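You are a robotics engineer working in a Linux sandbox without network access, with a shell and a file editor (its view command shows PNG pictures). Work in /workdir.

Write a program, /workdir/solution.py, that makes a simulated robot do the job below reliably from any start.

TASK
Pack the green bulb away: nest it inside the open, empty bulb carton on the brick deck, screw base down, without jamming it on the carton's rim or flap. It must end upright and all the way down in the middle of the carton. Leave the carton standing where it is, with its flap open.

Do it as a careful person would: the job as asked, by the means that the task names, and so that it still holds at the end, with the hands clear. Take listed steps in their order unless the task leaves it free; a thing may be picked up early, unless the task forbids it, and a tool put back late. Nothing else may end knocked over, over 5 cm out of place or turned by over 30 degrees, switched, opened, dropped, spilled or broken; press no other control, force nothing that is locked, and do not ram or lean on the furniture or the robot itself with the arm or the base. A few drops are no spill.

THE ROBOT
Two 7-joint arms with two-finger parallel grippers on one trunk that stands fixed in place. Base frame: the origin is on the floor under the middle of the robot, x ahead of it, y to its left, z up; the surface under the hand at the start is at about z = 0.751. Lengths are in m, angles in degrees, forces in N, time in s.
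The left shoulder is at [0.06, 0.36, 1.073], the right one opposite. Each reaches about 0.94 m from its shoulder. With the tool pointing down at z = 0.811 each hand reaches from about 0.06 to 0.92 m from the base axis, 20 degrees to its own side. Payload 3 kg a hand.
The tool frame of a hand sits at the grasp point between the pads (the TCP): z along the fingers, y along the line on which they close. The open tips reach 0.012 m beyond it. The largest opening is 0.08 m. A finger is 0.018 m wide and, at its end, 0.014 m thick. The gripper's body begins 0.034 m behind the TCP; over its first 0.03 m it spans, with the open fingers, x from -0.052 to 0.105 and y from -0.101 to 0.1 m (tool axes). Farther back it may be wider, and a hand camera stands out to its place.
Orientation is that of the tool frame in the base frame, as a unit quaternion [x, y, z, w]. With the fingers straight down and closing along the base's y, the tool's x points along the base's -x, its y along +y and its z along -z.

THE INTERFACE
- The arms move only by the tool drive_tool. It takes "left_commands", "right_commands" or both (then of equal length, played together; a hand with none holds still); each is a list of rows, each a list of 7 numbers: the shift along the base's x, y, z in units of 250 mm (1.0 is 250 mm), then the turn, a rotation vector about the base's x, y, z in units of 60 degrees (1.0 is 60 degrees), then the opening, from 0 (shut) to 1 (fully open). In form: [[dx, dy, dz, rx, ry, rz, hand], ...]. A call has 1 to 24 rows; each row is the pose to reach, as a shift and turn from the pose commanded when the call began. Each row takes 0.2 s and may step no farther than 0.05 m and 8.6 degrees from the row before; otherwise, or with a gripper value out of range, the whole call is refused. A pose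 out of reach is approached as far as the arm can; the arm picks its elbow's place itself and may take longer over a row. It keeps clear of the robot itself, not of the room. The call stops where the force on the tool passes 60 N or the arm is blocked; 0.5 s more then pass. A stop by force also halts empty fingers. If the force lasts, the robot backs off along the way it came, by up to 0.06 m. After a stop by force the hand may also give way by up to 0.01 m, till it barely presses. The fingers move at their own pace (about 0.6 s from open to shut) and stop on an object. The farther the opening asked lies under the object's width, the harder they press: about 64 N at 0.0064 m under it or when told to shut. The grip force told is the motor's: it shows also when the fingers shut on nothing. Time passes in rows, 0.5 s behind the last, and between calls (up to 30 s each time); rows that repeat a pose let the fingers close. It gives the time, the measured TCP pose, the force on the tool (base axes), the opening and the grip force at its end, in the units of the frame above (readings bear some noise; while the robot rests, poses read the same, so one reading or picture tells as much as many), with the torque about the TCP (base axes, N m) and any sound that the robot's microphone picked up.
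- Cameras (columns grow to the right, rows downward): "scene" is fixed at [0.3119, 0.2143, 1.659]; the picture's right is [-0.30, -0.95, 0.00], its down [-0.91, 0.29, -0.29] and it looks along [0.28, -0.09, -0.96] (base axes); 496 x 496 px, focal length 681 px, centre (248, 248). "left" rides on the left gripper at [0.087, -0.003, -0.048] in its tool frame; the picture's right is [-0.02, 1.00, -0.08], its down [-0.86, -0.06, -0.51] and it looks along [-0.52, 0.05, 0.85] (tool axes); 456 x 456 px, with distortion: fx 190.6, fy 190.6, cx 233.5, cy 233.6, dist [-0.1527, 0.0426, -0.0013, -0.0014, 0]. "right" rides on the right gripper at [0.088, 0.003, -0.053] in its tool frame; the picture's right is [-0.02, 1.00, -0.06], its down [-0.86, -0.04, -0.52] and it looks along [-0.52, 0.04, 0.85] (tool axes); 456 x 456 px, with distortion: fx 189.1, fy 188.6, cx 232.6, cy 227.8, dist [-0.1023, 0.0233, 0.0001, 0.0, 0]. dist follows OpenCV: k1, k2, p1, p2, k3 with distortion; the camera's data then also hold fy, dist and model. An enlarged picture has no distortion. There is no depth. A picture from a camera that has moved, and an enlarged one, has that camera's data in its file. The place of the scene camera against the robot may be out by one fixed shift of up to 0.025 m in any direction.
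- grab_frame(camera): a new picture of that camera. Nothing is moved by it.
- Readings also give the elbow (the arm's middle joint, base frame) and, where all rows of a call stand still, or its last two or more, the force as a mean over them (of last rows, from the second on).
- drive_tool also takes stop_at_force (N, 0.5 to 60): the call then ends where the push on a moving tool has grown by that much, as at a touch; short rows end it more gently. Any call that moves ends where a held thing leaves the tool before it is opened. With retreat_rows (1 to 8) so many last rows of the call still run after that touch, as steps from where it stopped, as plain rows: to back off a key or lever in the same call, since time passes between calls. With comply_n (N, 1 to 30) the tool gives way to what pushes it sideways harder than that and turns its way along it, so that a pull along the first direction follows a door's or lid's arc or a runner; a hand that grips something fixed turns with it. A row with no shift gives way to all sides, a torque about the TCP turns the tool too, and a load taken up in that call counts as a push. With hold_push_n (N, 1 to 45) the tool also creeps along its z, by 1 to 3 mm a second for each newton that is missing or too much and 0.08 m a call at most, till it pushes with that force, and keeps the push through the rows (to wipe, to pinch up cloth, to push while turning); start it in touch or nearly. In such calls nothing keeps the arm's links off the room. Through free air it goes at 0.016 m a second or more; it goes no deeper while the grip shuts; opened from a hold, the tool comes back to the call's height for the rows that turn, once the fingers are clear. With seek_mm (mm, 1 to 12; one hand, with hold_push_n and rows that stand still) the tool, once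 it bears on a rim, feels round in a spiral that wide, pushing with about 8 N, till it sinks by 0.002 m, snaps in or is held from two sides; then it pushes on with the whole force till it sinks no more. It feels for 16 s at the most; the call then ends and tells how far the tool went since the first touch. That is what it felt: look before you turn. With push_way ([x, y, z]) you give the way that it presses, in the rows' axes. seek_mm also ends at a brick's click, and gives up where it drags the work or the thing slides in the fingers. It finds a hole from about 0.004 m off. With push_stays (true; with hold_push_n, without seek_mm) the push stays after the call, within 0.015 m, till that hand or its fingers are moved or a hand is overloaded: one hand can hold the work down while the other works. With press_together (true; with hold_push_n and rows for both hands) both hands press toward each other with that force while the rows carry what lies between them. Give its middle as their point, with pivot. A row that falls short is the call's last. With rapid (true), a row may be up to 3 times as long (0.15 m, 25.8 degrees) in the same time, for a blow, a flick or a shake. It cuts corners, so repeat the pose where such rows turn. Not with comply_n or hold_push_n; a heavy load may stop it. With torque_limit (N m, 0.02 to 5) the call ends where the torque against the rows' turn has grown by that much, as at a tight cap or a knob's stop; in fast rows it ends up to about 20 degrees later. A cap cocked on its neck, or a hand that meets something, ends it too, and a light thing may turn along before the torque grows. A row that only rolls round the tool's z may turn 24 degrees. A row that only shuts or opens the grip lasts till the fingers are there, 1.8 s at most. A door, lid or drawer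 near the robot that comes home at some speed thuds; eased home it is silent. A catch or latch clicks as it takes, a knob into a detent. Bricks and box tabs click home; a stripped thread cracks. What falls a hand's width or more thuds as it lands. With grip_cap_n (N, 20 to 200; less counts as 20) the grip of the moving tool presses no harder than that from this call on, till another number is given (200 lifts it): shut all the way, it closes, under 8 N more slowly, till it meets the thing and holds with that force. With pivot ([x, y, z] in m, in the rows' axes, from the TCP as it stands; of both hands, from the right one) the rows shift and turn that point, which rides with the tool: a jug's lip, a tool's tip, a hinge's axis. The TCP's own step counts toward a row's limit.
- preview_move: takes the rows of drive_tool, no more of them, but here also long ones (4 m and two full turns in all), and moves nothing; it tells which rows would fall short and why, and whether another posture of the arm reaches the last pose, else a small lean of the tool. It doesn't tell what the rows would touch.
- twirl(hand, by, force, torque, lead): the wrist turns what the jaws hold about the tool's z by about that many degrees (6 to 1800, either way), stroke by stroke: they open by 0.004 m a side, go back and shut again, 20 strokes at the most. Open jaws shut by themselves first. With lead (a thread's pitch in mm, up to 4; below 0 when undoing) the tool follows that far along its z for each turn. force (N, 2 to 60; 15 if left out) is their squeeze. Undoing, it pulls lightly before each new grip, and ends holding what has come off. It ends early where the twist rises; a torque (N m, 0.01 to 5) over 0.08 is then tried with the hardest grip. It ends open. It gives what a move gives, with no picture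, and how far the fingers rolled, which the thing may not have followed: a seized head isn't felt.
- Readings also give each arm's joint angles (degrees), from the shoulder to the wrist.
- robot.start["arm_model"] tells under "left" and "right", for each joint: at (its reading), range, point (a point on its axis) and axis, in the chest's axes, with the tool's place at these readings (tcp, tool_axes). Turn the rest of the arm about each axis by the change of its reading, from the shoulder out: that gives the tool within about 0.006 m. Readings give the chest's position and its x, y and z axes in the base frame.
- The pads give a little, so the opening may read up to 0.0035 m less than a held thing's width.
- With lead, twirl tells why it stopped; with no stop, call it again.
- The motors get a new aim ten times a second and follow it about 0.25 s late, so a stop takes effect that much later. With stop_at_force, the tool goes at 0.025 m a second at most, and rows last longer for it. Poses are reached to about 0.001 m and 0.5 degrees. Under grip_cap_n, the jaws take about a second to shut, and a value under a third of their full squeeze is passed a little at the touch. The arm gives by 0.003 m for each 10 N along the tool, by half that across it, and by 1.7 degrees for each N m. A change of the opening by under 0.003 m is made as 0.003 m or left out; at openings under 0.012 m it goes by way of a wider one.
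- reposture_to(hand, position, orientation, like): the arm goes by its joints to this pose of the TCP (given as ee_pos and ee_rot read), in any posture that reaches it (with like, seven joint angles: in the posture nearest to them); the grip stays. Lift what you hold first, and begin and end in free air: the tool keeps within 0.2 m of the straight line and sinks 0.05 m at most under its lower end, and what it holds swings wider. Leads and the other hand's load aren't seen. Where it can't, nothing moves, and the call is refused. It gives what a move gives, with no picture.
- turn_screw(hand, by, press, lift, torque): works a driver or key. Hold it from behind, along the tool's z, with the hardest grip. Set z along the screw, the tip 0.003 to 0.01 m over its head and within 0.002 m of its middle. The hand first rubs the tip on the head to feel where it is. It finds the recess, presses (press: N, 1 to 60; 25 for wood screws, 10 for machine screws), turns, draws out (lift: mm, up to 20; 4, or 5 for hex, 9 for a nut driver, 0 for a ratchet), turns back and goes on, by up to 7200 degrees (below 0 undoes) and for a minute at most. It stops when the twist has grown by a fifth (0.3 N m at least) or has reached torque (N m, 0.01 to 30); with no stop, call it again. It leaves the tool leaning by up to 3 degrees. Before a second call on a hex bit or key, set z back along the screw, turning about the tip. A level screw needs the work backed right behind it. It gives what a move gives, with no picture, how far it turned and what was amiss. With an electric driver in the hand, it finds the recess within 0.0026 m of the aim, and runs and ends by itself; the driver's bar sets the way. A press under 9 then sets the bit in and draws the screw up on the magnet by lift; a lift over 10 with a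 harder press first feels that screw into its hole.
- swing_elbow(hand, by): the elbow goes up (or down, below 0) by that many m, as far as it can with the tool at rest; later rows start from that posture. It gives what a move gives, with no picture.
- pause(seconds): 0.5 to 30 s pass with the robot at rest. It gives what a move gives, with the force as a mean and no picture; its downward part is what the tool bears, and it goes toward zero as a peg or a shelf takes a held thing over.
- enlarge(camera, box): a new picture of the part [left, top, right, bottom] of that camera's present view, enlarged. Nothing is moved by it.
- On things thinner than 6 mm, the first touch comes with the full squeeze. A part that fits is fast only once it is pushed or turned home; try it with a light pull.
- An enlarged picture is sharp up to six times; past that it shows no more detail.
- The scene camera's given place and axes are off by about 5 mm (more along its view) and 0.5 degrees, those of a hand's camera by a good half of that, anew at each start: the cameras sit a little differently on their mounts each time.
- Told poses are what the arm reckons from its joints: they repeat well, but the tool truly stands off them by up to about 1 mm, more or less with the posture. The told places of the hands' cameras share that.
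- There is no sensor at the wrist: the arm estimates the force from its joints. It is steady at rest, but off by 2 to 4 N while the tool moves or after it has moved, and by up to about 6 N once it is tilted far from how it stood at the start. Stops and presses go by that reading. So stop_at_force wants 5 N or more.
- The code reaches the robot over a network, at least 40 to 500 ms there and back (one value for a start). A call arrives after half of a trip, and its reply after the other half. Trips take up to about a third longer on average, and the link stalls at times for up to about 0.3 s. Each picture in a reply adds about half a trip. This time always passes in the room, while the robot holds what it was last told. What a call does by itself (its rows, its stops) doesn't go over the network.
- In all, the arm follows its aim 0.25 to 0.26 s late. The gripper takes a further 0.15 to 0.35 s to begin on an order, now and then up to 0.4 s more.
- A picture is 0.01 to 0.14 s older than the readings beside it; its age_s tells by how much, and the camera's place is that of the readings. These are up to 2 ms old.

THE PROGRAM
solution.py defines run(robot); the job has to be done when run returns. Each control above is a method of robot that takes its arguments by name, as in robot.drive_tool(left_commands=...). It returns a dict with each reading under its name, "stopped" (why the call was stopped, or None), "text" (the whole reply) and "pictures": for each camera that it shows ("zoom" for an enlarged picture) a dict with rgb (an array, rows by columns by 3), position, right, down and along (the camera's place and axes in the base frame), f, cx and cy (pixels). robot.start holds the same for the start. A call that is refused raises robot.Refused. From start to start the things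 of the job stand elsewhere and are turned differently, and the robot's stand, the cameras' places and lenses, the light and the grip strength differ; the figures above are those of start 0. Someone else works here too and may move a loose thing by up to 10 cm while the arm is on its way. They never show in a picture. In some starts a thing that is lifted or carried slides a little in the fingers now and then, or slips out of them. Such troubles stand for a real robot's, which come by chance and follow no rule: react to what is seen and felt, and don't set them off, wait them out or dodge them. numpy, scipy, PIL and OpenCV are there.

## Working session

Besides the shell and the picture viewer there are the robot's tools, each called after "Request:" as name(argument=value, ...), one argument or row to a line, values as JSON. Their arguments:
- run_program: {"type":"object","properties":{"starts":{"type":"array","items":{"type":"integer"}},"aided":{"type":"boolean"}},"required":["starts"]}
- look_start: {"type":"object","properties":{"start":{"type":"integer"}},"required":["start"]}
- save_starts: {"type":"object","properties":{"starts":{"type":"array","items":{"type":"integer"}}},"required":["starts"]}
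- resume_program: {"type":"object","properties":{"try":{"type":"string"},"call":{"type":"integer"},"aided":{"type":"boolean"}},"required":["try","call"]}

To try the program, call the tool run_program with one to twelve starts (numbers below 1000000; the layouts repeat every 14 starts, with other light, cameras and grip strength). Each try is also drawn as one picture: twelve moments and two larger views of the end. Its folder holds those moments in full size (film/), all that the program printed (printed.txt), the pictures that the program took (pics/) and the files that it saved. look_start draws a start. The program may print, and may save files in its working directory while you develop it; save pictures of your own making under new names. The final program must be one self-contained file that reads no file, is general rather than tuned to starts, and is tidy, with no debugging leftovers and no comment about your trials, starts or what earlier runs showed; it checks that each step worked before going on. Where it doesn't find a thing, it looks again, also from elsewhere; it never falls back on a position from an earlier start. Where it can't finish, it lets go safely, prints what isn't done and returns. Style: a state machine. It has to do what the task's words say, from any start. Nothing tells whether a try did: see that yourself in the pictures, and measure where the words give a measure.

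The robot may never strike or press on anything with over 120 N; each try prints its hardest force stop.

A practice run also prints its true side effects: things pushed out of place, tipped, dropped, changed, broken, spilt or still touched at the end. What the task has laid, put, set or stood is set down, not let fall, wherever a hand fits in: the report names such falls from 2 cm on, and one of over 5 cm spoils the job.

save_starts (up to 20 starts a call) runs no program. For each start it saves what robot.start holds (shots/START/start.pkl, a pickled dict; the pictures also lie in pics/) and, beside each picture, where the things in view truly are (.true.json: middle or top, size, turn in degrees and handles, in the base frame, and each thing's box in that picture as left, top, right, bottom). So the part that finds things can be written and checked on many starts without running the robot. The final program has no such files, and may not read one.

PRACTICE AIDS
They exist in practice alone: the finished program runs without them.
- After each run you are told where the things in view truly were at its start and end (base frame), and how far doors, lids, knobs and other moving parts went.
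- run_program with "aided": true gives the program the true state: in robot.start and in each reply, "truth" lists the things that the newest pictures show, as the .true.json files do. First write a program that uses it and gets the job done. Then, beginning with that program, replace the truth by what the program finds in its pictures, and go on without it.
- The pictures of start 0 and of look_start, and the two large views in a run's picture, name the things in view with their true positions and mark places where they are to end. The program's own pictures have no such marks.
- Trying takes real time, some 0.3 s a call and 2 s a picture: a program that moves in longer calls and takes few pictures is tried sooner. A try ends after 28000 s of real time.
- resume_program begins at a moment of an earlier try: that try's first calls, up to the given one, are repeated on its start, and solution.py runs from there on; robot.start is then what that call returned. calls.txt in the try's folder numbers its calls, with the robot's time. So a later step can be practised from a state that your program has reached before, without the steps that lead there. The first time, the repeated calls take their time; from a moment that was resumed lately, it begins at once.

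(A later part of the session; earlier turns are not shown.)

Request:
run_program(
  starts=[1,2,3,4,5,6,7,8,9,10,11,12],
  aided=true,
)

```text
start 1: the program ran to its end; ended at 59 s after 64 calls; force stops 0; side effects: none; picture: runs/003_start1/film.png
truly, at the start (base frame, m): green bulb middle [0.743, -0.281, 0.827], turned -46.0 degrees; light bulb box middle [0.643, 0.127, 0.831], turned 169.0 degrees; bulb box lid middle [0.63, 0.062, 0.906], turned to 150.0 degrees (shut 0.0, open 150.0); red bulb middle [0.717, -0.383, 0.827], turned -85.0 degrees
truly, at the end (base frame, m): green bulb middle [0.64, 0.124, 0.829], turned -80.0 degrees; light bulb box middle [0.643, 0.127, 0.831], turned 169.0 degrees; bulb box lid middle [0.63, 0.062, 0.906], turned to 150.0 degrees (shut 0.0, open 150.0); blackened bulb middle [0.61, 0.695, 0.865], turned -85.0 degrees; test clamp lid middle [0.615, 0.577, 0.811], turned to -0.0 degrees (shut 0.0, open 100.0); taped-off cord end middle [0.951, 0.043, 0.778], turned 31.0 degrees
truly, parts that move: bulb box lid turns from 0 (shut) to 150 (open) degrees: 150 at the start, 150 to 150 on the way, 150 at the end; test clamp lid turns from 0 (shut) to 100 (open) degrees: -0 at the start, -0 to -0 on the way, -0 at the end
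 100.0] [] G [0.743, -0.281, 0.827] rel [  0.2   0.5 -78.3] 0 -46.0 B [0.643, 0.127, 0.831] 169.0
32.3 right [0.7428, -0.2809, 0.8538] [-0.2, 0.6, -0.5] 0.0801 0.0 [13.7, 39.6, -8.2, 94.2, 6.9, 46.6, 100.8] [] G [0.743, -0.281, 0.827] rel [  0.2  -0.1 -26.8] 0 -46.0 B [0.643, 0.127, 0.831] 169.0
34.7 right [0.7428, -0.2806, 0.8536] [-0.2, 0.3, -0.3] 0.0618 28.2 [13.7, 39.6, -8.2, 94.2, 6.9, 46.6, 100.8] [] G [0.742, -0.281, 0.827] rel [ -0.8  -0.4 -26.6] 0 -46.0 B [0.643, 0.127, 0.831] 169.0
36.1 right [0.7429, -0.2814, 0.8801] [-0.9, 0.0, -1.4] 0.0618 28.0 [13.8, 37.2, -8.5, 93.9, 6.8, 49.6, 101.1] [] G [0.742, -0.282, 0.853] rel [ -0.9  -0.6 -27.1] 0 -46.0 B [0.643, 0.127, 0.831] 169.0
37.9 right [0.7432, -0.2813, 1.0281] [0.4, -0.8, 0.8] 0.0615 26.7 [14.7, 27.2, -10.0, 87.2, 5.0, 66.2, 102.2] [] G [0.743, -0.282, 1.001] rel [ -0.2  -0.7 -27.1] 0 -49.0 B [0.643, 0.127, 0.831] 169.0
48.6 right [0.6424, 0.1265, 1.0277] [0.3, -0.7, -0.1] 0.0603 26.8 [16.9, 50.7, 42.0, 58.3, -31.5, 80.9, -183.3] [] G [0.642, 0.125, 1.002] rel [ -0.4  -1.5 -25.7] 1 -79.0 B [0.643, 0.127, 0.831] 169.0
50.2 right [0.6433, 0.1268, 0.9829] [-0.1, -1.3, -1.0] 0.0603 26.5 [16.0, 52.1, 41.1, 62.8, -32.3, 75.5, -181.7] [] G [0.642, 0.125, 0.959] rel [ -1.3  -1.8 -23.9] 2 -81.0 B [0.643, 0.127, 0.831] 169.0
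52.0 right [0.6426, 0.1277, 0.938] [0.7, 0.6, 0.3] 0.0603 26.6 [16.1, 54.4, 39.8, 65.5, -33.7, 71.1, -180.6] [] G [0.642, 0.126, 0.914] rel [ -0.6  -1.7 -24. ] 3 -81.0 B [0.643, 0.127, 0.831] 169.0
54.4 right [0.6431, 0.1275, 0.9023] [-0.5, -0.9, -0.7] 0.0603 26.4 [15.9, 56.7, 38.9, 66.9, -34.5, 67.5, -180.7] [] G [0.642, 0.126, 0.878] rel [ -1.1  -1.5 -24.3] 2 -81.0 B [0.643, 0.127, 0.831] 169.0
56.5 right [0.6433, 0.1275, 0.9025] [-0.5, -0.8, -0.5] 0.0663 0.0 [15.9, 56.7, 39.0, 66.9, -34.5, 67.5, -180.7] [] G [0.64, 0.124, 0.829] rel [ -3.3  -3.5 -73.5] 1 -80.0 B [0.643, 0.127, 0.831] 169.0
57.4 right [0.6433, 0.1262, 0.967] [-0.4, -0.4, -0.3] 0.0663 0.0 [15.8, 52.6, 40.4, 64.3, -32.3, 73.6, -181.5] [] G [0.64, 0.124, 0.829] rel [  -3.3   -2.2 -138. ] 1 -80.0 B [0.643, 0.127, 0.831] 169.0
58.4 right [0.613, 0.086, 0.9828] [-0.6, -1.0, 0.3] 0.0663 0.1 [5.6, 42.5, 45.7, 82.4, -31.9, 68.3, -179.2] [] G [0.64, 0.124, 0.829] rel [  27.    38.  -153.8] 1 -80.0 B [0.643, 0.127, 0.831] 169.0
58.4 right [0.613, 0.086, 0.9828] [-0.6, -1.0, 0.3] 0.0663 0.1 [5.6, 42.5, 45.7, 82.4, -31.9, 68.3, -179.2] [] G [0.64, 0.124, 0.829] rel [  27.    38.  -153.8] 1 -80.0 B [0.643, 0.127, 0.831] 169.0

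start 2: the program ran to its end; ended at 69 s after 61 calls; force stops 0; side effects: none; picture: runs/003_start2/film.png
truly, at the start (base frame, m): green bulb middle [0.628, 0.079, 0.822], turned -76.0 degrees; light bulb box middle [0.7, 0.253, 0.826], turned -19.0 degrees; red bulb middle [0.677, -0.206, 0.822], turned -84.0 degrees; bulb box lid middle [0.721, 0.314, 0.9], turned to 150.0 degrees (shut 0.0, open 150.0)
truly, at the end (base frame, m): green bulb middle [0.697, 0.255, 0.824], turned -73.0 degrees; light bulb box middle [0.698, 0.253, 0.826], turned -19.0 degrees; bulb box lid middle [0.72, 0.314, 0.9], turned to 150.0 degrees (shut 0.0, open 150.0); taped-off cord end middle [0.933, 0.126, 0.774], turned -120.0 degrees; test clamp lid middle [0.567, 0.61, 0.807], turned to -0.0 degrees (shut 0.0, open 100.0); thin blue wire middle [1.056, 0.245, 0.778]; long red wire middle [1.046, 0.173, 0.782]; bright blue wire middle [1.078, 0.25, 0.78]; short blue wire middle [1.087, 0.229, 0.784]; pale red wire middle [1.089, 0.236, 0.778]
truly, parts that move: bulb box lid turns from 0 (shut) to 150 (open) degrees: 150 at the start, 150 to 150 on the way, 150 at the end; test clamp lid turns from 0 (shut) to 100 (open) degrees: -0 at the start, -0 to -0 on the way, -0 at the end
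8, 0.8998] [-0.9, -0.7, 0.8] 0.08 0.1 [25.7, 26.5, 0.6, 108.4, -0.2, 44.8, 97.2] [] G [0.628, 0.079, 0.822] rel [ -0.5   0.2 -77.8] 0 -76.0 B [0.7, 0.253, 0.826] -19.0
40.9 left [0.6279, 0.0791, 0.8503] [0.3, -1.9, -0.9] 0.08 0.1 [26.1, 31.7, 0.2, 108.3, -0.4, 40.1, 97.9] [] G [0.628, 0.079, 0.822] rel [  0.1  -0.1 -28.3] 0 -76.0 B [0.7, 0.253, 0.826] -19.0
44.2 left [0.6278, 0.0791, 0.8502] [0.3, -1.9, -0.9] 0.06 30.8 [26.1, 31.7, 0.2, 108.3, -0.4, 40.1, 97.9] [] G [0.628, 0.079, 0.822] rel [  0.2  -0.1 -28.2] 0 -76.0 B [0.7, 0.253, 0.826] -19.0
46.8 left [0.6276, 0.0793, 0.8744] [-0.3, -0.4, -0.9] 0.06 30.6 [25.8, 29.2, 0.5, 108.2, 0.0, 43.0, 97.0] [] G [0.627, 0.079, 0.846] rel [ -0.6  -0.3 -28.4] 0 -76.0 B [0.7, 0.253, 0.826] -19.0
49.1 left [0.6286, 0.0788, 1.0236] [0.2, -1.1, -0.6] 0.0589 27.7 [26.0, 17.0, 0.3, 103.0, 0.0, 59.7, 97.1] [] G [0.628, 0.079, 0.994] rel [ -0.6   0.2 -29.6] 3 -75.0 B [0.7, 0.253, 0.826] -19.0
51.5 left [0.6997, 0.2526, 1.0226] [-0.1, -1.1, -0.7] 0.0589 27.8 [14.4, 19.9, -5.4, 98.9, 1.9, 61.4, 79.6] [] G [0.699, 0.253, 0.993] rel [ -0.7   0.4 -29.6] 3 -75.0 B [0.7, 0.253, 0.826] -19.0
54.8 left [0.6998, 0.253, 0.9779] [0.3, 0.0, -0.1] 0.0589 28.5 [14.1, 22.4, -5.2, 102.1, 2.6, 55.3, 79.0] [] G [0.699, 0.253, 0.948] rel [ -0.8   0.  -29.9] 3 -75.0 B [0.7, 0.253, 0.826] -19.0
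57.9 left [0.7007, 0.2534, 0.9328] [-0.2, -0.4, -0.3] 0.0589 28.2 [13.9, 26.2, -5.0, 103.3, 3.0, 50.9, 78.4] [] G [0.7, 0.254, 0.903] rel [ -0.7   0.6 -29.8] 3 -75.0 B [0.7, 0.253, 0.826] -19.0
61.5 left [0.7001, 0.2528, 0.8974] [0.3, -0.7, 1.9] 0.0589 28.1 [14.1, 29.1, -5.0, 104.5, 3.0, 46.4, 78.5] [] G [0.699, 0.253, 0.868] rel [ -1.1   0.2 -29.4] 3 -75.0 B [0.7, 0.253, 0.826] -19.0
64.8 left [0.7001, 0.2528, 0.8976] [0.1, -0.7, 2.1] 0.065 0.1 [14.1, 29.1, -5.0, 104.5, 3.0, 46.4, 78.5] [] G [0.697, 0.255, 0.824] rel [ -3.1   2.2 -73.6] 0 -73.0 B [0.698, 0.253, 0.826] -19.0
66.1 left [0.6995, 0.2525, 0.9627] [0.3, -0.3, -0.9] 0.065 0.0 [14.3, 23.7, -5.4, 102.5, 2.8, 54.1, 78.9] [] G [0.697, 0.255, 0.824] rel [  -2.5    2.5 -138.7] 0 -73.0 B [0.698, 0.253, 0.826] -19.0
67.4 left [0.7168, 0.3016, 0.978] [0.2, -1.4, -0.7] 0.065 0.1 [11.0, 24.4, -6.7, 99.2, 3.1, 56.5, 74.2] [] G [0.697, 0.255, 0.824] rel [ -19.8  -46.6 -154. ] 0 -73.0 B [0.698, 0.253, 0.826] -19.0
67.4 left [0.7168, 0.3016, 0.978] [0.2, -1.4, -0.7] 0.065 0.1 [11.0, 24.4, -6.7, 99.2, 3.1, 56.5, 74.2] [] G [0.697, 0.255, 0.824] rel [ -19.8  -46.6 -154. ] 0 -73.0 B [0.698, 0.253, 0.826] -19.0

start 3: the program ran to its end; ended at 53 s after 61 calls; force stops 0; side effects: none; picture: runs/003_start3/film.png
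truly, at the start (base frame, m): green bulb middle [0.719, -0.047, 0.894], turned 7.0 degrees; light bulb box middle [0.767, 0.165, 0.898], turned -106.0 degrees; red bulb middle [0.652, -0.204, 0.894], turned -88.0 degrees; bulb box lid middle [0.83, 0.146, 0.978], turned to 150.0 degrees (shut 0.0, open 150.0); test clamp lid middle [0.67, 0.579, 0.877], turned to -0.0 degrees (shut 0.0, open 100.0)
truly, at the end (base frame, m): green bulb middle [0.766, 0.165, 0.896], turned -76.0 degrees; light bulb box middle [0.767, 0.165, 0.898], turned -106.0 degrees; bulb box lid middle [0.83, 0.147, 0.978], turned to 150.0 degrees (shut 0.0, open 150.0); taped-off cord end middle [0.982, 0.04, 0.841], turned -79.0 degrees; long red wire middle [1.116, 0.111, 0.85]; thin blue wire middle [1.138, 0.179, 0.845]; pale red wire middle [1.151, 0.151, 0.845]; bright blue wire middle [1.153, 0.182, 0.847]; short blue wire middle [1.166, 0.161, 0.852]; red bulb middle [0.652, -0.204, 0.894], turned -88.0 degrees; looped blue wire middle [1.18, 0.119, 0.839]
truly, parts that move: bulb box lid turns from 0 (shut) to 150 (open) degrees: 150 at the start, 150 to 150 on the way, 150 at the end; test clamp lid turns from 0 (shut) to 100 (open) degrees: -0 at the start, -0 to -0 on the way, -0 at the end
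8, 0.5] 0.0799 0.1 [34.8, 49.9, -5.6, 57.2, 4.7, 72.9, 96.6] [] G [0.719, -0.047, 0.894] rel [  0.2   0.2 -80.2] 0 7.0 B [0.767, 0.165, 0.898] -106.0
31.0 left [0.7193, -0.0467, 0.9232] [-0.1, -0.1, 2.2] 0.0799 0.1 [35.0, 52.8, -5.6, 59.4, 4.6, 68.3, 96.6] [] G [0.719, -0.047, 0.894] rel [ -0.3  -0.3 -29.2] 0 7.0 B [0.767, 0.165, 0.898] -106.0
34.0 left [0.7193, -0.0467, 0.9235] [-0.1, -0.5, 2.0] 0.0615 28.0 [34.9, 52.8, -5.5, 59.5, 4.6, 68.3, 96.3] [] G [0.719, -0.047, 0.894] rel [ -0.3  -0.3 -29.5] 0 7.0 B [0.767, 0.165, 0.898] -106.0
35.8 left [0.7192, -0.0465, 0.949] [0.0, -1.1, 0.0] 0.0615 28.0 [35.1, 50.9, -5.8, 59.2, 4.5, 70.1, 96.9] [] G [0.719, -0.047, 0.919] rel [ -0.2  -0.5 -30. ] 0 7.0 B [0.767, 0.165, 0.898] -106.0
37.9 left [0.7179, -0.0469, 1.0824] [1.5, -0.2, -0.5] 0.0615 28.5 [33.2, 56.7, -5.1, 28.9, 4.7, 94.5, 97.2] [] G [0.717, -0.048, 1.053] rel [ -0.9  -1.1 -29.4] 1 7.0 B [0.767, 0.165, 0.898] -106.0
41.0 left [0.7671, 0.1651, 1.1001] [0.3, -1.0, 0.4] 0.0615 27.7 [12.5, 36.3, 4.7, 61.8, -2.9, 81.9, 0.8] [] G [0.766, 0.165, 1.07] rel [ -1.1  -0.1 -30.1] 0 -76.0 B [0.767, 0.165, 0.898] -106.0
43.0 left [0.7673, 0.1653, 1.0569] [-1.3, 0.9, 1.2] 0.0615 28.5 [12.3, 36.1, 4.7, 68.4, -3.0, 75.4, 1.0] [] G [0.766, 0.166, 1.027] rel [ -1.3   0.7 -29.9] 0 -76.0 B [0.767, 0.165, 0.898] -106.0
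45.2 left [0.7672, 0.1647, 1.0096] [-1.2, -1.1, 2.9] 0.0615 28.4 [12.0, 37.4, 4.8, 73.2, -2.7, 69.5, 0.4] [] G [0.766, 0.165, 0.98] rel [ -1.2   0.3 -29.6] 1 -76.0 B [0.767, 0.165, 0.898] -106.0
47.8 left [0.7665, 0.1651, 0.9759] [-0.3, -0.5, 1.3] 0.0615 28.2 [12.1, 38.7, 4.6, 76.1, -3.3, 65.2, 0.8] [] G [0.766, 0.166, 0.946] rel [ -0.5   0.9 -29.9] 0 -76.0 B [0.767, 0.165, 0.898] -106.0
50.0 left [0.7665, 0.1651, 0.9761] [-0.3, -1.1, 1.3] 0.0675 0.1 [12.2, 38.7, 4.5, 76.1, -3.2, 65.3, 1.2] [] G [0.766, 0.165, 0.896] rel [ -0.5  -0.1 -80.1] 0 -76.0 B [0.767, 0.165, 0.898] -106.0
51.1 left [0.7668, 0.1647, 1.0404] [-0.6, -0.7, 0.9] 0.0675 0.1 [12.2, 36.3, 4.7, 70.6, -3.0, 73.2, 0.6] [] G [0.766, 0.165, 0.896] rel [  -0.8    0.3 -144.4] 0 -76.0 B [0.767, 0.165, 0.898] -106.0
52.1 left [0.8065, 0.154, 1.0612] [-0.9, 0.7, 0.1] 0.0675 0.2 [12.8, 42.4, 4.5, 58.6, -3.2, 73.4, 0.8] [] G [0.766, 0.165, 0.896] rel [ -40.5   11.  -165.2] 0 -76.0 B [0.767, 0.165, 0.898] -106.0
52.1 left [0.8065, 0.154, 1.0612] [-0.9, 0.7, 0.1] 0.0675 0.2 [12.8, 42.4, 4.5, 58.6, -3.2, 73.4, 0.8] [] G [0.766, 0.165, 0.896] rel [ -40.5   11.  -165.2] 0 -76.0 B [0.767, 0.165, 0.898] -106.0

start 4: the program ran to its end; ended at 48 s after 61 calls; force stops 0; side effects: none; picture: runs/003_start4/film.png
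truly, at the start (base frame, m): green bulb middle [0.58, -0.178, 0.77], turned -12.0 degrees; light bulb box middle [0.741, 0.151, 0.774], turned -106.0 degrees; bulb box lid middle [0.796, 0.135, 0.844], turned to 150.0 degrees (shut 0.0, open 150.0); red bulb middle [0.639, -0.39, 0.77], turned -89.0 degrees; test clamp lid middle [0.608, 0.431, 0.756], turned to -0.0 degrees (shut 0.0, open 100.0)
truly, at the end (base frame, m): green bulb middle [0.738, 0.154, 0.772], turned -9.0 degrees; light bulb box middle [0.739, 0.152, 0.774], turned -107.0 degrees; bulb box lid middle [0.794, 0.136, 0.844], turned to 150.0 degrees (shut 0.0, open 150.0); taped-off cord end middle [0.878, -0.038, 0.726], turned -117.0 degrees; thin blue wire middle [1.01, 0.069, 0.729]; long red wire middle [0.992, 0.008, 0.732]; bright blue wire middle [1.024, 0.072, 0.73]; short blue wire middle [1.035, 0.053, 0.734]; pale red wire middle [1.036, 0.057, 0.728]; looped blue wire middle [1.048, 0.015, 0.723]; ribbed cream lamp holder middle [1.078, 0.07, 0.738], turned 165.0 degrees; lighter key middle [1.078, 0.161, 0.726], slid to -0.0 (shut 0.0, open 0.004); looped red wire middle [1.073, 0.047, 0.735]; white lamp holder middle [1.086, 0.212, 0.747], turned -90.0 degrees; long blue wire middle [1.097, 0.085, 0.726]; yellow lighter middle [1.111, 0.165, 0.726], turned -164.0 degrees
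truly, parts that move: bulb box lid turns from 0 (shut) to 150 (open) degrees: 150 at the start, 150 to 150 on the way, 150 at the end; test clamp lid turns from 0 (shut) to 100 (open) degrees: -0 at the start, -0 to -0 on the way, -0 at the end; lighter key slides from 0 (shut) to 4 (open) mm: -0 at the start, -0 to -0 on the way, -0 at the end
, 1.9] 0.0799 0.2 [41.4, 51.4, 6.2, 73.6, -5.4, 55.1, 32.0] [] G [0.58, -0.178, 0.77] rel [ -0.4  -0.1 -77.5] 0 -12.0 B [0.741, 0.151, 0.774] -106.0
28.6 left [0.5803, -0.1781, 0.7972] [0.6, -1.9, 2.1] 0.0799 0.1 [42.1, 56.5, 5.5, 72.2, -6.0, 51.5, 32.9] [] G [0.58, -0.178, 0.77] rel [ -0.3   0.1 -27.2] 0 -12.0 B [0.741, 0.151, 0.774] -106.0
31.2 left [0.5802, -0.1782, 0.7973] [0.6, -1.7, 2.2] 0.0533 29.8 [42.1, 56.5, 5.5, 72.2, -6.0, 51.5, 32.9] [] G [0.58, -0.179, 0.77] rel [ -0.2  -0.8 -27.3] 0 -12.0 B [0.741, 0.151, 0.774] -106.0
32.6 left [0.5802, -0.1781, 0.8226] [0.9, -1.8, -2.2] 0.0533 29.8 [41.9, 53.8, 5.7, 73.2, -5.8, 53.2, 32.9] [] G [0.579, -0.178, 0.796] rel [ -1.2   0.1 -26.6] 0 -12.0 B [0.741, 0.151, 0.774] -106.0
34.3 left [0.5802, -0.1775, 0.9677] [0.2, -1.5, -1.4] 0.0533 29.1 [41.5, 43.1, 6.6, 69.9, -4.9, 67.7, 32.3] [] G [0.579, -0.178, 0.941] rel [ -1.2  -0.5 -26.7] 1 -12.0 B [0.741, 0.151, 0.774] -106.0
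37.9 left [0.7402, 0.1503, 0.9679] [-0.1, -2.3, 0.0] 0.0533 29.8 [15.7, 34.5, 1.7, 84.2, -1.0, 61.1, 1.7] [] G [0.74, 0.15, 0.941] rel [ -0.2  -0.3 -26.9] 0 -12.0 B [0.741, 0.151, 0.774] -106.0
39.4 left [0.7416, 0.1516, 0.9231] [-0.9, -0.9, 0.9] 0.0533 29.7 [15.6, 37.7, 1.7, 85.8, -1.3, 56.5, 1.3] [] G [0.741, 0.151, 0.896] rel [ -0.6  -0.6 -27.1] 0 -12.0 B [0.741, 0.151, 0.774] -106.0
41.2 left [0.7414, 0.1505, 0.8784] [-1.0, -1.3, 1.2] 0.0533 29.4 [15.8, 41.3, 1.6, 86.6, -1.4, 51.9, 1.9] [] G [0.741, 0.15, 0.851] rel [ -0.4  -0.5 -27.4] 0 -12.0 B [0.741, 0.151, 0.774] -106.0
43.6 left [0.7409, 0.1512, 0.8416] [0.5, -0.8, 0.4] 0.0533 29.4 [15.9, 44.9, 1.5, 86.1, -1.7, 49.4, 2.1] [] G [0.74, 0.151, 0.815] rel [ -0.9  -0.2 -26.6] 0 -12.0 B [0.741, 0.151, 0.774] -106.0
45.4 left [0.7409, 0.1512, 0.8418] [0.4, -0.8, 0.6] 0.0592 0.1 [15.9, 44.9, 1.5, 86.1, -1.7, 49.4, 2.1] [] G [0.738, 0.154, 0.772] rel [ -2.9   2.8 -69.8] 0 -9.0 B [0.739, 0.152, 0.774] -107.0
46.4 left [0.7409, 0.1512, 0.9078] [0.2, -0.7, 0.6] 0.0592 0.2 [15.6, 38.7, 1.8, 86.4, -1.4, 54.8, 1.9] [] G [0.738, 0.154, 0.772] rel [  -2.9    2.8 -135.8] 0 -9.0 B [0.739, 0.152, 0.774] -107.0
47.4 left [0.7897, 0.1366, 0.9229] [-2.2, -0.3, 0.1] 0.0592 0.1 [15.9, 49.0, 1.7, 66.1, -1.5, 65.0, 1.7] [] G [0.738, 0.154, 0.772] rel [ -51.7   17.4 -150.9] 0 -9.0 B [0.739, 0.152, 0.774] -107.0
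47.4 left [0.7897, 0.1366, 0.9229] [-2.2, -0.3, 0.1] 0.0592 0.1 [15.9, 49.0, 1.7, 66.1, -1.5, 65.0, 1.7] [] G [0.738, 0.154, 0.772] rel [ -51.7   17.4 -150.9] 0 -9.0 B [0.739, 0.152, 0.774] -107.0

start 5: the program ran to its end; ended at 50 s after 62 calls; force stops 0; side effects: none; picture: runs/003_start5/film.png
truly, at the start (base frame, m): green bulb middle [0.571, -0.112, 0.797], turned -173.0 degrees; light bulb box middle [0.682, -0.039, 0.801], turned -163.0 degrees; bulb box lid middle [0.702, -0.102, 0.874], turned to 150.0 degrees (shut 0.0, open 150.0); red bulb middle [0.699, -0.269, 0.797], turned -85.0 degrees
truly, at the end (base frame, m): green bulb middle [0.682, -0.039, 0.799], turned 92.0 degrees; light bulb box middle [0.682, -0.039, 0.801], turned -163.0 degrees; bulb box lid middle [0.702, -0.102, 0.874], turned to 150.0 degrees (shut 0.0, open 150.0); red bulb middle [0.699, -0.269, 0.797], turned -85.0 degrees; taped-off cord end middle [0.938, 0.048, 0.749], turned 139.0 degrees; test clamp lid middle [0.604, 0.555, 0.782], turned to -0.0 degrees (shut 0.0, open 100.0); short blue wire end middle [1.09, -0.078, 0.748], turned -33.0 degrees
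truly, parts that move: bulb box lid turns from 0 (shut) to 150 (open) degrees: 150 at the start, 150 to 150 on the way, 150 at the end; test clamp lid turns from 0 (shut) to 100 (open) degrees: -0 at the start, -0 to -0 on the way, -0 at the end
[] G [0.571, -0.112, 0.797] rel [  0.5   0.1 -78.2] 0 -173.0 B [0.682, -0.039, 0.801] -163.0
30.3 right [0.5714, -0.1114, 0.8241] [-0.9, 0.1, -0.4] 0.0801 0.0 [16.9, 26.7, 8.6, 122.9, -7.6, 31.0, 15.3] [] G [0.571, -0.112, 0.797] rel [ -0.4  -0.6 -27.1] 0 -173.0 B [0.682, -0.039, 0.801] -163.0
32.9 right [0.5711, -0.1114, 0.8236] [-0.9, 0.0, -0.8] 0.061 29.4 [16.9, 26.7, 8.6, 122.9, -7.7, 31.0, 15.3] [] G [0.571, -0.112, 0.797] rel [ -0.1  -0.6 -26.6] 0 -173.0 B [0.682, -0.039, 0.801] -163.0
34.3 right [0.5707, -0.1126, 0.8501] [-1.0, -0.6, -2.6] 0.061 28.8 [16.4, 23.3, 9.3, 123.4, -6.7, 33.9, 14.6] [] G [0.57, -0.113, 0.824] rel [ -0.7  -0.4 -26.1] 0 -173.0 B [0.682, -0.039, 0.801] -163.0
36.6 right [0.5716, -0.1121, 0.9965] [-1.2, 0.2, -1.3] 0.06 29.4 [14.8, 8.1, 11.3, 120.2, -1.6, 51.3, 11.1] [] G [0.571, -0.112, 0.97] rel [ -0.6   0.1 -26.5] 1 -178.0 B [0.682, -0.039, 0.801] -163.0
39.6 right [0.6816, -0.0382, 0.9952] [-0.5, 0.2, -0.7] 0.06 29.1 [26.8, 30.9, 0.7, 85.9, -0.2, 63.4, 100.2] [] G [0.682, -0.038, 0.968] rel [  0.4   0.2 -27.2] 0 94.0 B [0.682, -0.039, 0.801] -163.0
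41.1 right [0.6822, -0.0394, 0.9513] [-1.3, -0.3, 0.6] 0.06 28.8 [26.9, 33.2, 0.4, 89.0, -0.2, 57.5, 100.6] [] G [0.682, -0.039, 0.924] rel [ -0.2   0.4 -27.3] 0 93.0 B [0.682, -0.039, 0.801] -163.0
42.9 right [0.6826, -0.0394, 0.9057] [-1.1, 0.3, -1.1] 0.06 29.4 [26.9, 36.9, 0.4, 89.8, 0.0, 53.5, 100.5] [] G [0.682, -0.039, 0.879] rel [ -0.6   0.4 -26.7] 0 93.0 B [0.682, -0.039, 0.801] -163.0
45.3 right [0.6822, -0.0386, 0.87] [-0.1, 0.7, -0.8] 0.06 29.7 [27.4, 40.1, 0.0, 90.0, -0.4, 50.2, 100.9] [] G [0.682, -0.038, 0.843] rel [ -0.2   0.6 -27. ] 0 93.0 B [0.682, -0.039, 0.801] -163.0
47.3 right [0.6822, -0.0386, 0.87] [-0.2, 0.6, -0.6] 0.066 0.1 [27.4, 40.1, 0.0, 90.1, -0.4, 50.2, 100.9] [] G [0.682, -0.039, 0.799] rel [ -0.2  -0.4 -71. ] 0 92.0 B [0.682, -0.039, 0.801] -163.0
48.4 right [0.6811, -0.0389, 0.936] [-1.1, 0.3, -2.1] 0.066 0.1 [27.2, 34.2, 0.1, 89.6, 0.0, 56.0, 100.0] [] G [0.682, -0.039, 0.799] rel [ 9.00e-01 -1.00e-01 -1.37e+02] 0 92.0 B [0.682, -0.039, 0.801] -163.0
49.4 right [0.6969, -0.0875, 0.9509] [-0.4, 1.1, -0.8] 0.066 0.0 [23.8, 31.9, -0.8, 91.1, 0.8, 56.8, 95.9] [] G [0.682, -0.039, 0.799] rel [ -14.9   48.5 -151.9] 0 92.0 B [0.682, -0.039, 0.801] -163.0
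49.4 right [0.6969, -0.0875, 0.9509] [-0.4, 1.1, -0.8] 0.066 0.0 [23.8, 31.9, -0.8, 91.1, 0.8, 56.8, 95.9] [] G [0.682, -0.039, 0.799] rel [ -14.9   48.5 -151.9] 0 92.0 B [0.682, -0.039, 0.801] -163.0

start 6: the program ran to its end; ended at 48 s after 61 calls; force stops 0; side effects: none; picture: runs/003_start6/film.png
truly, at the start (base frame, m): green bulb middle [0.557, 0.126, 0.811], turned -175.0 degrees; light bulb box middle [0.632, -0.136, 0.815], turned 98.0 degrees; bulb box lid middle [0.568, -0.145, 0.888], turned to 150.0 degrees (shut 0.0, open 150.0); red bulb middle [0.549, -0.301, 0.811], turned -90.0 degrees; test clamp lid middle [0.635, 0.465, 0.795], turned to -0.0 degrees (shut 0.0, open 100.0)
truly, at the end (base frame, m): green bulb middle [0.634, -0.138, 0.813], turned 180.0 degrees; light bulb box middle [0.635, -0.135, 0.815], turned 99.0 degrees; bulb box lid middle [0.571, -0.146, 0.888], turned to 150.0 degrees (shut 0.0, open 150.0); red bulb middle [0.549, -0.301, 0.811], turned -90.0 degrees; blackened bulb middle [0.639, 0.578, 0.848], turned -90.0 degrees; test clamp lid middle [0.635, 0.465, 0.795], turned to -0.0 degrees (shut 0.0, open 100.0); taped-off cord end middle [0.927, -0.035, 0.763], turned -90.0 degrees
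truly, parts that move: bulb box lid turns from 0 (shut) to 150 (open) degrees: 150 at the start, 150 to 150 on the way, 150 at the end; test clamp lid turns from 0 (shut) to 100 (open) degrees: -0 at the start, -0 to -0 on the way, -0 at the end
 [  0.1  -0.8 -77.8] 0 -175.0 B [0.632, -0.136, 0.815] 98.0
28.2 right [0.5565, 0.1255, 0.8374] [1.0, -1.1, 1.6] 0.0799 0.0 [15.4, 49.3, 35.5, 90.0, -33.5, 52.1, -125.4] [] G [0.557, 0.126, 0.811] rel [  0.5   0.5 -26.4] 0 -175.0 B [0.632, -0.136, 0.815] 98.0
31.3 right [0.5564, 0.1256, 0.8376] [0.8, -0.5, 0.8] 0.0599 24.3 [15.5, 49.3, 35.5, 90.0, -33.5, 52.0, -125.0] [] G [0.557, 0.126, 0.811] rel [  0.6   0.4 -26.6] 0 -175.0 B [0.632, -0.136, 0.815] 98.0
32.7 right [0.5573, 0.1259, 0.8641] [-0.1, 1.1, -1.5] 0.0597 32.2 [14.9, 46.8, 36.5, 90.3, -32.6, 54.2, -125.7] [] G [0.558, 0.125, 0.837] rel [  0.7  -0.9 -27.1] 1 -175.0 B [0.632, -0.136, 0.815] 98.0
34.5 right [0.5572, 0.1256, 1.0107] [0.1, -0.9, -0.7] 0.0597 32.2 [11.8, 35.9, 42.3, 86.1, -25.4, 67.6, -129.8] [] G [0.558, 0.126, 0.983] rel [  0.8   0.4 -27.7] 1 -175.0 B [0.632, -0.136, 0.815] 98.0
37.3 right [0.632, -0.1352, 1.0119] [-0.6, 0.7, -0.3] 0.0597 32.2 [-19.2, 19.8, 44.5, 107.9, -16.2, 58.7, -155.7] [] G [0.633, -0.135, 0.985] rel [  1.    0.2 -26.9] 0 -175.0 B [0.632, -0.136, 0.815] 98.0
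39.0 right [0.6319, -0.1359, 0.9648] [0.8, 0.4, 1.9] 0.0597 32.3 [-17.8, 23.7, 42.6, 110.2, -19.4, 53.8, -154.2] [] G [0.632, -0.136, 0.938] rel [  0.1  -0.1 -26.8] 0 -175.0 B [0.632, -0.136, 0.815] 98.0
40.9 right [0.6317, -0.1363, 0.9215] [0.2, 0.2, -0.6] 0.0597 31.6 [-15.8, 27.5, 39.9, 111.7, -23.4, 48.9, -151.2] [] G [0.633, -0.136, 0.894] rel [  1.3   0.3 -27.5] 0 -175.0 B [0.632, -0.136, 0.815] 98.0
43.3 right [0.6318, -0.1363, 0.885] [0.7, 1.4, 1.2] 0.0597 32.0 [-14.0, 31.3, 37.5, 112.1, -26.5, 45.4, -149.3] [] G [0.633, -0.136, 0.858] rel [  1.2   0.3 -27. ] 0 -175.0 B [0.632, -0.136, 0.815] 98.0
45.2 right [0.6319, -0.1364, 0.8851] [0.9, 1.1, 1.4] 0.0656 0.1 [-14.1, 31.3, 37.6, 112.1, -26.6, 45.4, -149.7] [] G [0.634, -0.138, 0.813] rel [  2.1  -1.6 -72.1] 0 180.0 B [0.635, -0.135, 0.815] 99.0
46.2 right [0.6323, -0.1363, 0.9513] [1.7, 0.3, -2.1] 0.0656 0.2 [-17.3, 24.8, 41.9, 110.9, -20.5, 51.9, -153.1] [] G [0.634, -0.138, 0.813] rel [   1.7   -1.7 -138.3] 0 180.0 B [0.635, -0.135, 0.815] 99.0
47.3 right [0.5816, -0.1429, 0.9655] [1.5, 1.0, 0.8] 0.0656 0.0 [-22.1, 14.4, 46.0, 121.9, -14.0, 48.6, -155.5] [] G [0.634, -0.138, 0.813] rel [  52.4    4.9 -152.5] 0 180.0 B [0.635, -0.135, 0.815] 99.0
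47.3 right [0.5816, -0.1429, 0.9655] [1.5, 1.0, 0.8] 0.0656 0.0 [-22.1, 14.4, 46.0, 121.9, -14.0, 48.6, -155.5] [] G [0.634, -0.138, 0.813] rel [  52.4    4.9 -152.5] 0 180.0 B [0.635, -0.135, 0.815] 99.0

start 7: the program ran to its end; ended at 54 s after 61 calls; force stops 0; side effects: none; picture: runs/003_start7/film.png
truly, at the start (base frame, m): green bulb middle [0.563, -0.247, 0.693], turned 34.0 degrees; light bulb box middle [0.787, 0.139, 0.696], turned 53.0 degrees; bulb box lid middle [0.741, 0.175, 0.76], turned to 150.0 degrees (shut 0.0, open 150.0); red bulb middle [0.601, -0.397, 0.693], turned -96.0 degrees; test clamp lid middle [0.675, 0.416, 0.679], turned to -0.0 degrees (shut 0.0, open 100.0)
truly, at the end (base frame, m): green bulb middle [0.787, 0.137, 0.694], turned 34.0 degrees; light bulb box middle [0.787, 0.139, 0.696], turned 53.0 degrees; bulb box lid middle [0.741, 0.174, 0.76], turned to 150.0 degrees (shut 0.0, open 150.0); test clamp lid middle [0.675, 0.416, 0.679], turned to -0.0 degrees (shut 0.0, open 100.0); taped-off cord end middle [0.9, -0.08, 0.651], turned -129.0 degrees; blackened bulb middle [0.691, 0.518, 0.725], turned -96.0 degrees; red bulb middle [0.601, -0.397, 0.693], turned -96.0 degrees; thin blue wire middle [1.032, -0.001, 0.655]; bright blue wire middle [1.046, 0.001, 0.657]; long red wire middle [1.007, -0.06, 0.658]; short blue wire middle [1.054, -0.021, 0.66]; black sign panel offcut middle [0.993, 0.441, 0.648], turned -96.0 degrees; pale red wire middle [1.057, -0.017, 0.655]; white lamp holder middle [1.128, 0.133, 0.672], turned -97.0 degrees; looped blue wire middle [1.062, -0.06, 0.65]; ribbed cream lamp holder middle [1.101, -0.008, 0.665], turned 158.0 degrees
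truly, parts that move: bulb box lid turns from 0 (shut) to 150 (open) degrees: 150 at the start, 150 to 150 on the way, 150 at the end; test clamp lid turns from 0 (shut) to 100 (open) degrees: -0 at the start, -0 to -0 on the way, -0 at the end; lighter key slides from 0 (shut) to 4 (open) mm: -0 at the start, -0 to -0 on the way, -0 at the end
6.7, -35.1, 64.1, -150.6] [] G [0.563, -0.247, 0.693] rel [ -0.2  -0.5 -74.1] 0 34.0 B [0.787, 0.139, 0.696] 53.0
30.1 left [0.5621, -0.248, 0.7175] [0.4, 0.5, 0.6] 0.0799 0.2 [39.5, 85.4, 30.8, 35.2, -34.6, 64.8, -153.0] [] G [0.563, -0.247, 0.693] rel [  0.9   1.  -24.5] 0 34.0 B [0.787, 0.139, 0.696] 53.0
32.9 left [0.5624, -0.2478, 0.7175] [0.3, 0.5, 0.3] 0.0542 28.1 [39.5, 85.4, 30.8, 35.3, -34.6, 64.7, -153.0] [] G [0.562, -0.249, 0.693] rel [ -0.4  -1.2 -24.5] 0 34.0 B [0.787, 0.139, 0.696] 53.0
34.6 left [0.5629, -0.2464, 0.7411] [1.1, -1.5, -1.7] 0.0542 28.3 [37.1, 80.1, 31.3, 42.6, -34.8, 63.8, -151.9] [] G [0.563, -0.248, 0.717] rel [  0.1  -1.6 -24.1] 0 34.0 B [0.787, 0.139, 0.696] 53.0
36.6 left [0.5632, -0.2475, 0.886] [1.2, -0.5, -0.5] 0.0542 28.8 [33.7, 64.5, 34.1, 51.2, -32.2, 71.8, -150.9] [] G [0.563, -0.249, 0.861] rel [ -0.2  -1.5 -25. ] 0 34.0 B [0.787, 0.139, 0.696] 53.0
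40.9 left [0.7866, 0.1386, 0.8849] [-0.5, -2.9, -1.3] 0.0542 29.1 [-4.6, 56.4, 34.3, 67.6, -31.1, 64.8, -181.2] [] G [0.787, 0.137, 0.86] rel [  0.4  -1.6 -24.9] 0 34.0 B [0.787, 0.139, 0.696] 53.0
42.9 left [0.7875, 0.1392, 0.8398] [-0.4, -1.4, -1.7] 0.0542 28.9 [-3.8, 60.2, 32.8, 67.1, -32.4, 61.4, -181.3] [] G [0.788, 0.138, 0.815] rel [  0.5  -1.2 -24.8] 0 34.0 B [0.787, 0.139, 0.696] 53.0
45.0 left [0.7869, 0.1389, 0.7954] [0.8, -1.9, -0.7] 0.0542 28.5 [-2.8, 64.5, 31.3, 65.8, -33.5, 58.2, -181.0] [] G [0.787, 0.137, 0.771] rel [  0.1  -1.9 -24.4] 0 34.0 B [0.787, 0.139, 0.696] 53.0
47.7 left [0.7868, 0.1386, 0.7583] [-0.4, -1.7, 0.6] 0.0542 29.0 [-1.7, 68.5, 30.1, 63.4, -34.2, 56.2, -181.1] [] G [0.787, 0.137, 0.734] rel [  0.2  -1.6 -24.3] 0 34.0 B [0.787, 0.139, 0.696] 53.0
50.0 left [0.7867, 0.1388, 0.7581] [-0.6, -1.8, 0.8] 0.0601 0.0 [-1.6, 68.5, 30.0, 63.4, -34.1, 56.2, -180.6] [] G [0.787, 0.137, 0.694] rel [  0.3  -1.8 -64.1] 0 34.0 B [0.787, 0.139, 0.696] 53.0
51.0 left [0.7874, 0.1395, 0.8249] [-0.2, -1.4, -1.1] 0.0601 0.1 [-3.4, 61.5, 32.1, 66.9, -32.6, 60.2, -181.3] [] G [0.787, 0.137, 0.694] rel [  -0.4   -2.5 -130.9] 0 34.0 B [0.787, 0.139, 0.696] 53.0
52.9 left [0.7442, 0.1654, 0.8407] [0.7, -1.5, -0.9] 0.0601 0.0 [-10.5, 51.0, 33.8, 85.3, -32.5, 53.7, -179.1] [] G [0.787, 0.137, 0.694] rel [  42.8  -28.4 -146.7] 0 34.0 B [0.787, 0.139, 0.696] 53.0
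52.9 left [0.7442, 0.1654, 0.8407] [0.7, -1.5, -0.9] 0.0601 0.0 [-10.5, 51.0, 33.8, 85.3, -32.5, 53.7, -179.1] [] G [0.787, 0.137, 0.694] rel [  42.8  -28.4 -146.7] 0 34.0 B [0.787, 0.139, 0.696] 53.0

start 8: the program ran to its end; ended at 63 s after 61 calls; force stops 0; side effects: none; picture: runs/003_start8/film.png
truly, at the start (base frame, m): green bulb middle [0.685, -0.034, 0.838], turned -25.0 degrees; light bulb box middle [0.668, 0.064, 0.842], turned -91.0 degrees; red bulb middle [0.623, -0.184, 0.838], turned -96.0 degrees; bulb box lid middle [0.727, 0.063, 0.916], turned to 150.0 degrees (shut 0.0, open 150.0)
truly, at the end (base frame, m): green bulb middle [0.668, 0.065, 0.84], turned -99.0 degrees; light bulb box middle [0.668, 0.064, 0.842], turned -91.0 degrees; bulb box lid middle [0.727, 0.063, 0.916], turned to 150.0 degrees (shut 0.0, open 150.0); red bulb middle [0.623, -0.184, 0.838], turned -96.0 degrees; taped-off cord end middle [0.872, -0.116, 0.787], turned 113.0 degrees; test clamp lid middle [0.661, 0.393, 0.822], turned to -0.0 degrees (shut 0.0, open 100.0); long red wire middle [1.004, -0.083, 0.797]; thin blue wire middle [1.035, -0.029, 0.793]; bright blue wire middle [1.049, -0.028, 0.794]; short blue wire middle [1.059, -0.049, 0.799]; pale red wire middle [1.063, -0.043, 0.792]; looped blue wire middle [1.064, -0.089, 0.787]; looped red wire middle [1.097, -0.06, 0.8]; ribbed cream lamp holder middle [1.105, -0.036, 0.803], turned 158.0 degrees
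truly, parts that move: bulb box lid turns from 0 (shut) to 150 (open) degrees: 150 at the start, 150 to 150 on the way, 150 at the end; test clamp lid turns from 0 (shut) to 100 (open) degrees: -0 at the start, -0 to -0 on the way, -0 at the end
 [34.3, 43.4, -3.1, 77.1, 2.7, 59.3, 103.4] [] G [0.685, -0.034, 0.838] rel [ -0.2  -1.  -78.4] 0 -25.0 B [0.668, 0.064, 0.842] -91.0
36.5 left [0.6851, -0.0343, 0.8664] [-0.5, -1.1, -0.1] 0.08 0.1 [34.6, 47.5, -3.2, 77.5, 2.6, 55.0, 103.6] [] G [0.685, -0.034, 0.838] rel [ -0.1   0.3 -28.4] 0 -25.0 B [0.668, 0.064, 0.842] -91.0
39.4 left [0.6851, -0.0343, 0.8664] [-0.4, -1.1, -0.4] 0.0553 29.7 [34.6, 47.5, -3.2, 77.5, 2.6, 54.9, 103.6] [] G [0.685, -0.034, 0.838] rel [ -0.1   0.3 -28.4] 0 -25.0 B [0.668, 0.064, 0.842] -91.0
41.8 left [0.685, -0.0341, 0.8915] [0.1, -1.2, -0.3] 0.0553 29.6 [34.6, 45.7, -3.3, 76.7, 2.7, 58.0, 104.0] [] G [0.685, -0.034, 0.863] rel [  0.    0.1 -28.5] 1 -24.0 B [0.668, 0.064, 0.842] -91.0
43.9 left [0.6846, -0.0342, 1.0401] [0.7, 0.1, -0.5] 0.0553 29.9 [34.6, 37.5, -3.5, 68.6, 2.4, 73.7, 103.7] [] G [0.685, -0.034, 1.012] rel [  0.4   0.2 -28.1] 0 -25.0 B [0.668, 0.064, 0.842] -91.0
46.8 left [0.6681, 0.0638, 1.0397] [-0.6, -2.2, -1.0] 0.0553 29.3 [21.2, 24.2, 5.7, 90.0, -2.6, 66.0, 26.8] [] G [0.668, 0.064, 1.011] rel [ -0.1   0.2 -28.7] 0 -98.0 B [0.668, 0.064, 0.842] -91.0
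49.6 left [0.6684, 0.064, 0.9951] [0.1, 0.4, 0.7] 0.0553 30.1 [21.2, 26.3, 5.7, 93.3, -2.9, 60.4, 26.5] [] G [0.668, 0.064, 0.967] rel [ -0.4   0.  -28.1] 0 -99.0 B [0.668, 0.064, 0.842] -91.0
52.3 left [0.6675, 0.0639, 0.9498] [-0.4, -0.2, 0.3] 0.0553 30.2 [21.3, 29.2, 5.5, 95.8, -3.3, 55.1, 26.8] [] G [0.668, 0.064, 0.921] rel [  0.5   0.1 -28.8] 0 -99.0 B [0.668, 0.064, 0.842] -91.0
55.7 left [0.6678, 0.0648, 0.914] [0.6, -0.7, 1.5] 0.0553 29.4 [21.3, 32.1, 5.3, 96.9, -3.6, 51.3, 26.9] [] G [0.668, 0.065, 0.885] rel [  0.2   0.2 -29. ] 0 -99.0 B [0.668, 0.064, 0.842] -91.0
58.8 left [0.6679, 0.0648, 0.9137] [0.9, -0.7, 1.6] 0.0614 0.1 [21.3, 32.1, 5.3, 96.9, -3.6, 51.2, 26.9] [] G [0.668, 0.065, 0.84] rel [  0.1   0.2 -73.7] 0 -99.0 B [0.668, 0.064, 0.842] -91.0
60.0 left [0.6681, 0.0634, 0.9808] [0.1, 0.1, -0.1] 0.0614 0.1 [21.2, 27.2, 5.6, 94.2, -3.0, 58.7, 26.7] [] G [0.668, 0.065, 0.84] rel [-1.000e-01  1.600e+00 -1.408e+02] 0 -99.0 B [0.668, 0.064, 0.842] -91.0
61.3 left [0.7193, 0.0639, 0.9945] [-0.1, 1.2, 0.4] 0.0614 0.0 [20.5, 35.6, 5.0, 78.5, -3.1, 66.1, 25.2] [] G [0.668, 0.065, 0.84] rel [ -51.3    1.1 -154.5] 0 -99.0 B [0.668, 0.064, 0.842] -91.0
61.3 left [0.7193, 0.0639, 0.9945] [-0.1, 1.2, 0.4] 0.0614 0.0 [20.5, 35.6, 5.0, 78.5, -3.1, 66.1, 25.2] [] G [0.668, 0.065, 0.84] rel [ -51.3    1.1 -154.5] 0 -99.0 B [0.668, 0.064, 0.842] -91.0

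start 9: the program ran to its end; ended at 82 s after 62 calls; force stops 0; side effects: none; picture: runs/003_start9/film.png
truly, at the start (base frame, m): green bulb middle [0.662, 0.017, 0.729], turned 85.0 degrees; light bulb box middle [0.638, -0.188, 0.733], turned -61.0 degrees; red bulb middle [0.665, -0.382, 0.729], turned -90.0 degrees; bulb box lid middle [0.689, -0.16, 0.798], turned to 150.0 degrees (shut 0.0, open 150.0)
truly, at the end (base frame, m): green bulb middle [0.638, -0.188, 0.731], turned -173.0 degrees; light bulb box middle [0.638, -0.188, 0.733], turned -61.0 degrees; bulb box lid middle [0.689, -0.16, 0.798], turned to 150.0 degrees (shut 0.0, open 150.0); red bulb middle [0.665, -0.382, 0.729], turned -90.0 degrees; taped-off cord end middle [0.921, -0.019, 0.687], turned -88.0 degrees; blackened bulb middle [0.655, 0.55, 0.763], turned -90.0 degrees; white banner offcut middle [0.975, -0.379, 0.683], its own corners [[0.816, -0.106, 0.683], [1.041, -0.669, 0.683], [1.091, -0.65, 0.683], [0.986, -0.177, 0.685]], 100% lying open; test clamp lid middle [0.651, 0.448, 0.716], turned to -0.0 degrees (shut 0.0, open 100.0); long red wire middle [1.03, 0.017, 0.694]; taped brown cord middle [1.08, -0.076, 0.688]
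truly, parts that move: bulb box lid turns from 0 (shut) to 150 (open) degrees: 150 at the start, 150 to 150 on the way, 150 at the end; test clamp lid turns from 0 (shut) to 100 (open) degrees: -0 at the start, -0 to -0 on the way, -0 at the end
[] G [0.662, 0.017, 0.729] rel [ -0.4   0.2 -76.1] 0 85.0 B [0.638, -0.188, 0.733] -61.0
47.7 right [0.6619, 0.0171, 0.7538] [0.6, -0.2, 0.0] 0.0799 0.1 [39.0, 54.6, -8.5, 83.8, 10.1, 42.4, 99.3] [] G [0.662, 0.017, 0.729] rel [  0.1  -0.1 -24.8] 0 85.0 B [0.638, -0.188, 0.733] -61.0
52.3 right [0.6618, 0.017, 0.7538] [0.7, 0.0, 0.3] 0.0533 27.3 [39.0, 54.5, -8.5, 83.9, 10.1, 42.3, 99.3] [] G [0.662, 0.017, 0.729] rel [  0.2   0.  -24.8] 0 85.0 B [0.638, -0.188, 0.733] -61.0
55.4 right [0.6624, 0.017, 0.7793] [1.2, 0.7, -0.6] 0.0533 26.7 [39.1, 51.5, -8.7, 85.2, 10.2, 44.0, 99.5] [] G [0.662, 0.017, 0.755] rel [ -0.4   0.  -24.3] 0 85.0 B [0.638, -0.188, 0.733] -61.0
57.6 right [0.6617, 0.0169, 0.9225] [2.0, 0.6, 0.0] 0.0533 27.1 [40.4, 37.7, -10.6, 86.5, 8.0, 56.5, 100.7] [] G [0.662, 0.016, 0.898] rel [  0.3  -0.9 -24.5] 0 85.0 B [0.638, -0.188, 0.733] -61.0
61.4 right [0.6384, -0.1871, 0.924] [0.3, 1.4, 0.1] 0.0533 27.3 [14.4, 19.7, 2.3, 115.2, -0.9, 44.8, -11.8] [] G [0.639, -0.187, 0.899] rel [  0.6   0.1 -25. ] 0 -173.0 B [0.638, -0.188, 0.733] -61.0
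65.3 right [0.6374, -0.189, 0.8774] [1.1, 0.2, 1.0] 0.0533 27.2 [14.4, 24.4, 2.2, 115.8, -1.5, 39.9, -11.9] [] G [0.638, -0.189, 0.853] rel [  0.6   0.  -24.4] 0 -172.0 B [0.638, -0.188, 0.733] -61.0
68.8 right [0.6381, -0.1885, 0.8332] [0.5, -0.1, 1.3] 0.0533 27.3 [14.6, 29.6, 2.0, 115.4, -1.8, 35.2, -11.2] [] G [0.638, -0.188, 0.808] rel [ -0.1   0.5 -25.2] 0 -173.0 B [0.638, -0.188, 0.733] -61.0
73.0 right [0.6382, -0.1876, 0.797] [0.1, -0.4, 0.4] 0.0533 26.9 [14.7, 34.1, 1.8, 114.5, -2.1, 31.6, -10.9] [] G [0.638, -0.187, 0.772] rel [ -0.2   0.6 -25. ] 0 -173.0 B [0.638, -0.188, 0.733] -61.0
76.7 right [0.6382, -0.1877, 0.7971] [0.2, -0.4, 0.6] 0.0593 0.0 [14.7, 34.0, 1.8, 114.5, -2.1, 31.6, -10.9] [] G [0.638, -0.187, 0.731] rel [ -0.2   0.7 -66.1] 0 -173.0 B [0.638, -0.188, 0.733] -61.0
78.0 right [0.6381, -0.1881, 0.863] [0.0, -0.3, -1.8] 0.0593 0.0 [14.2, 25.9, 2.4, 116.1, -1.6, 37.6, -11.3] [] G [0.638, -0.188, 0.731] rel [-1.00e-01  1.00e-01 -1.32e+02] 0 -173.0 B [0.638, -0.188, 0.733] -61.0
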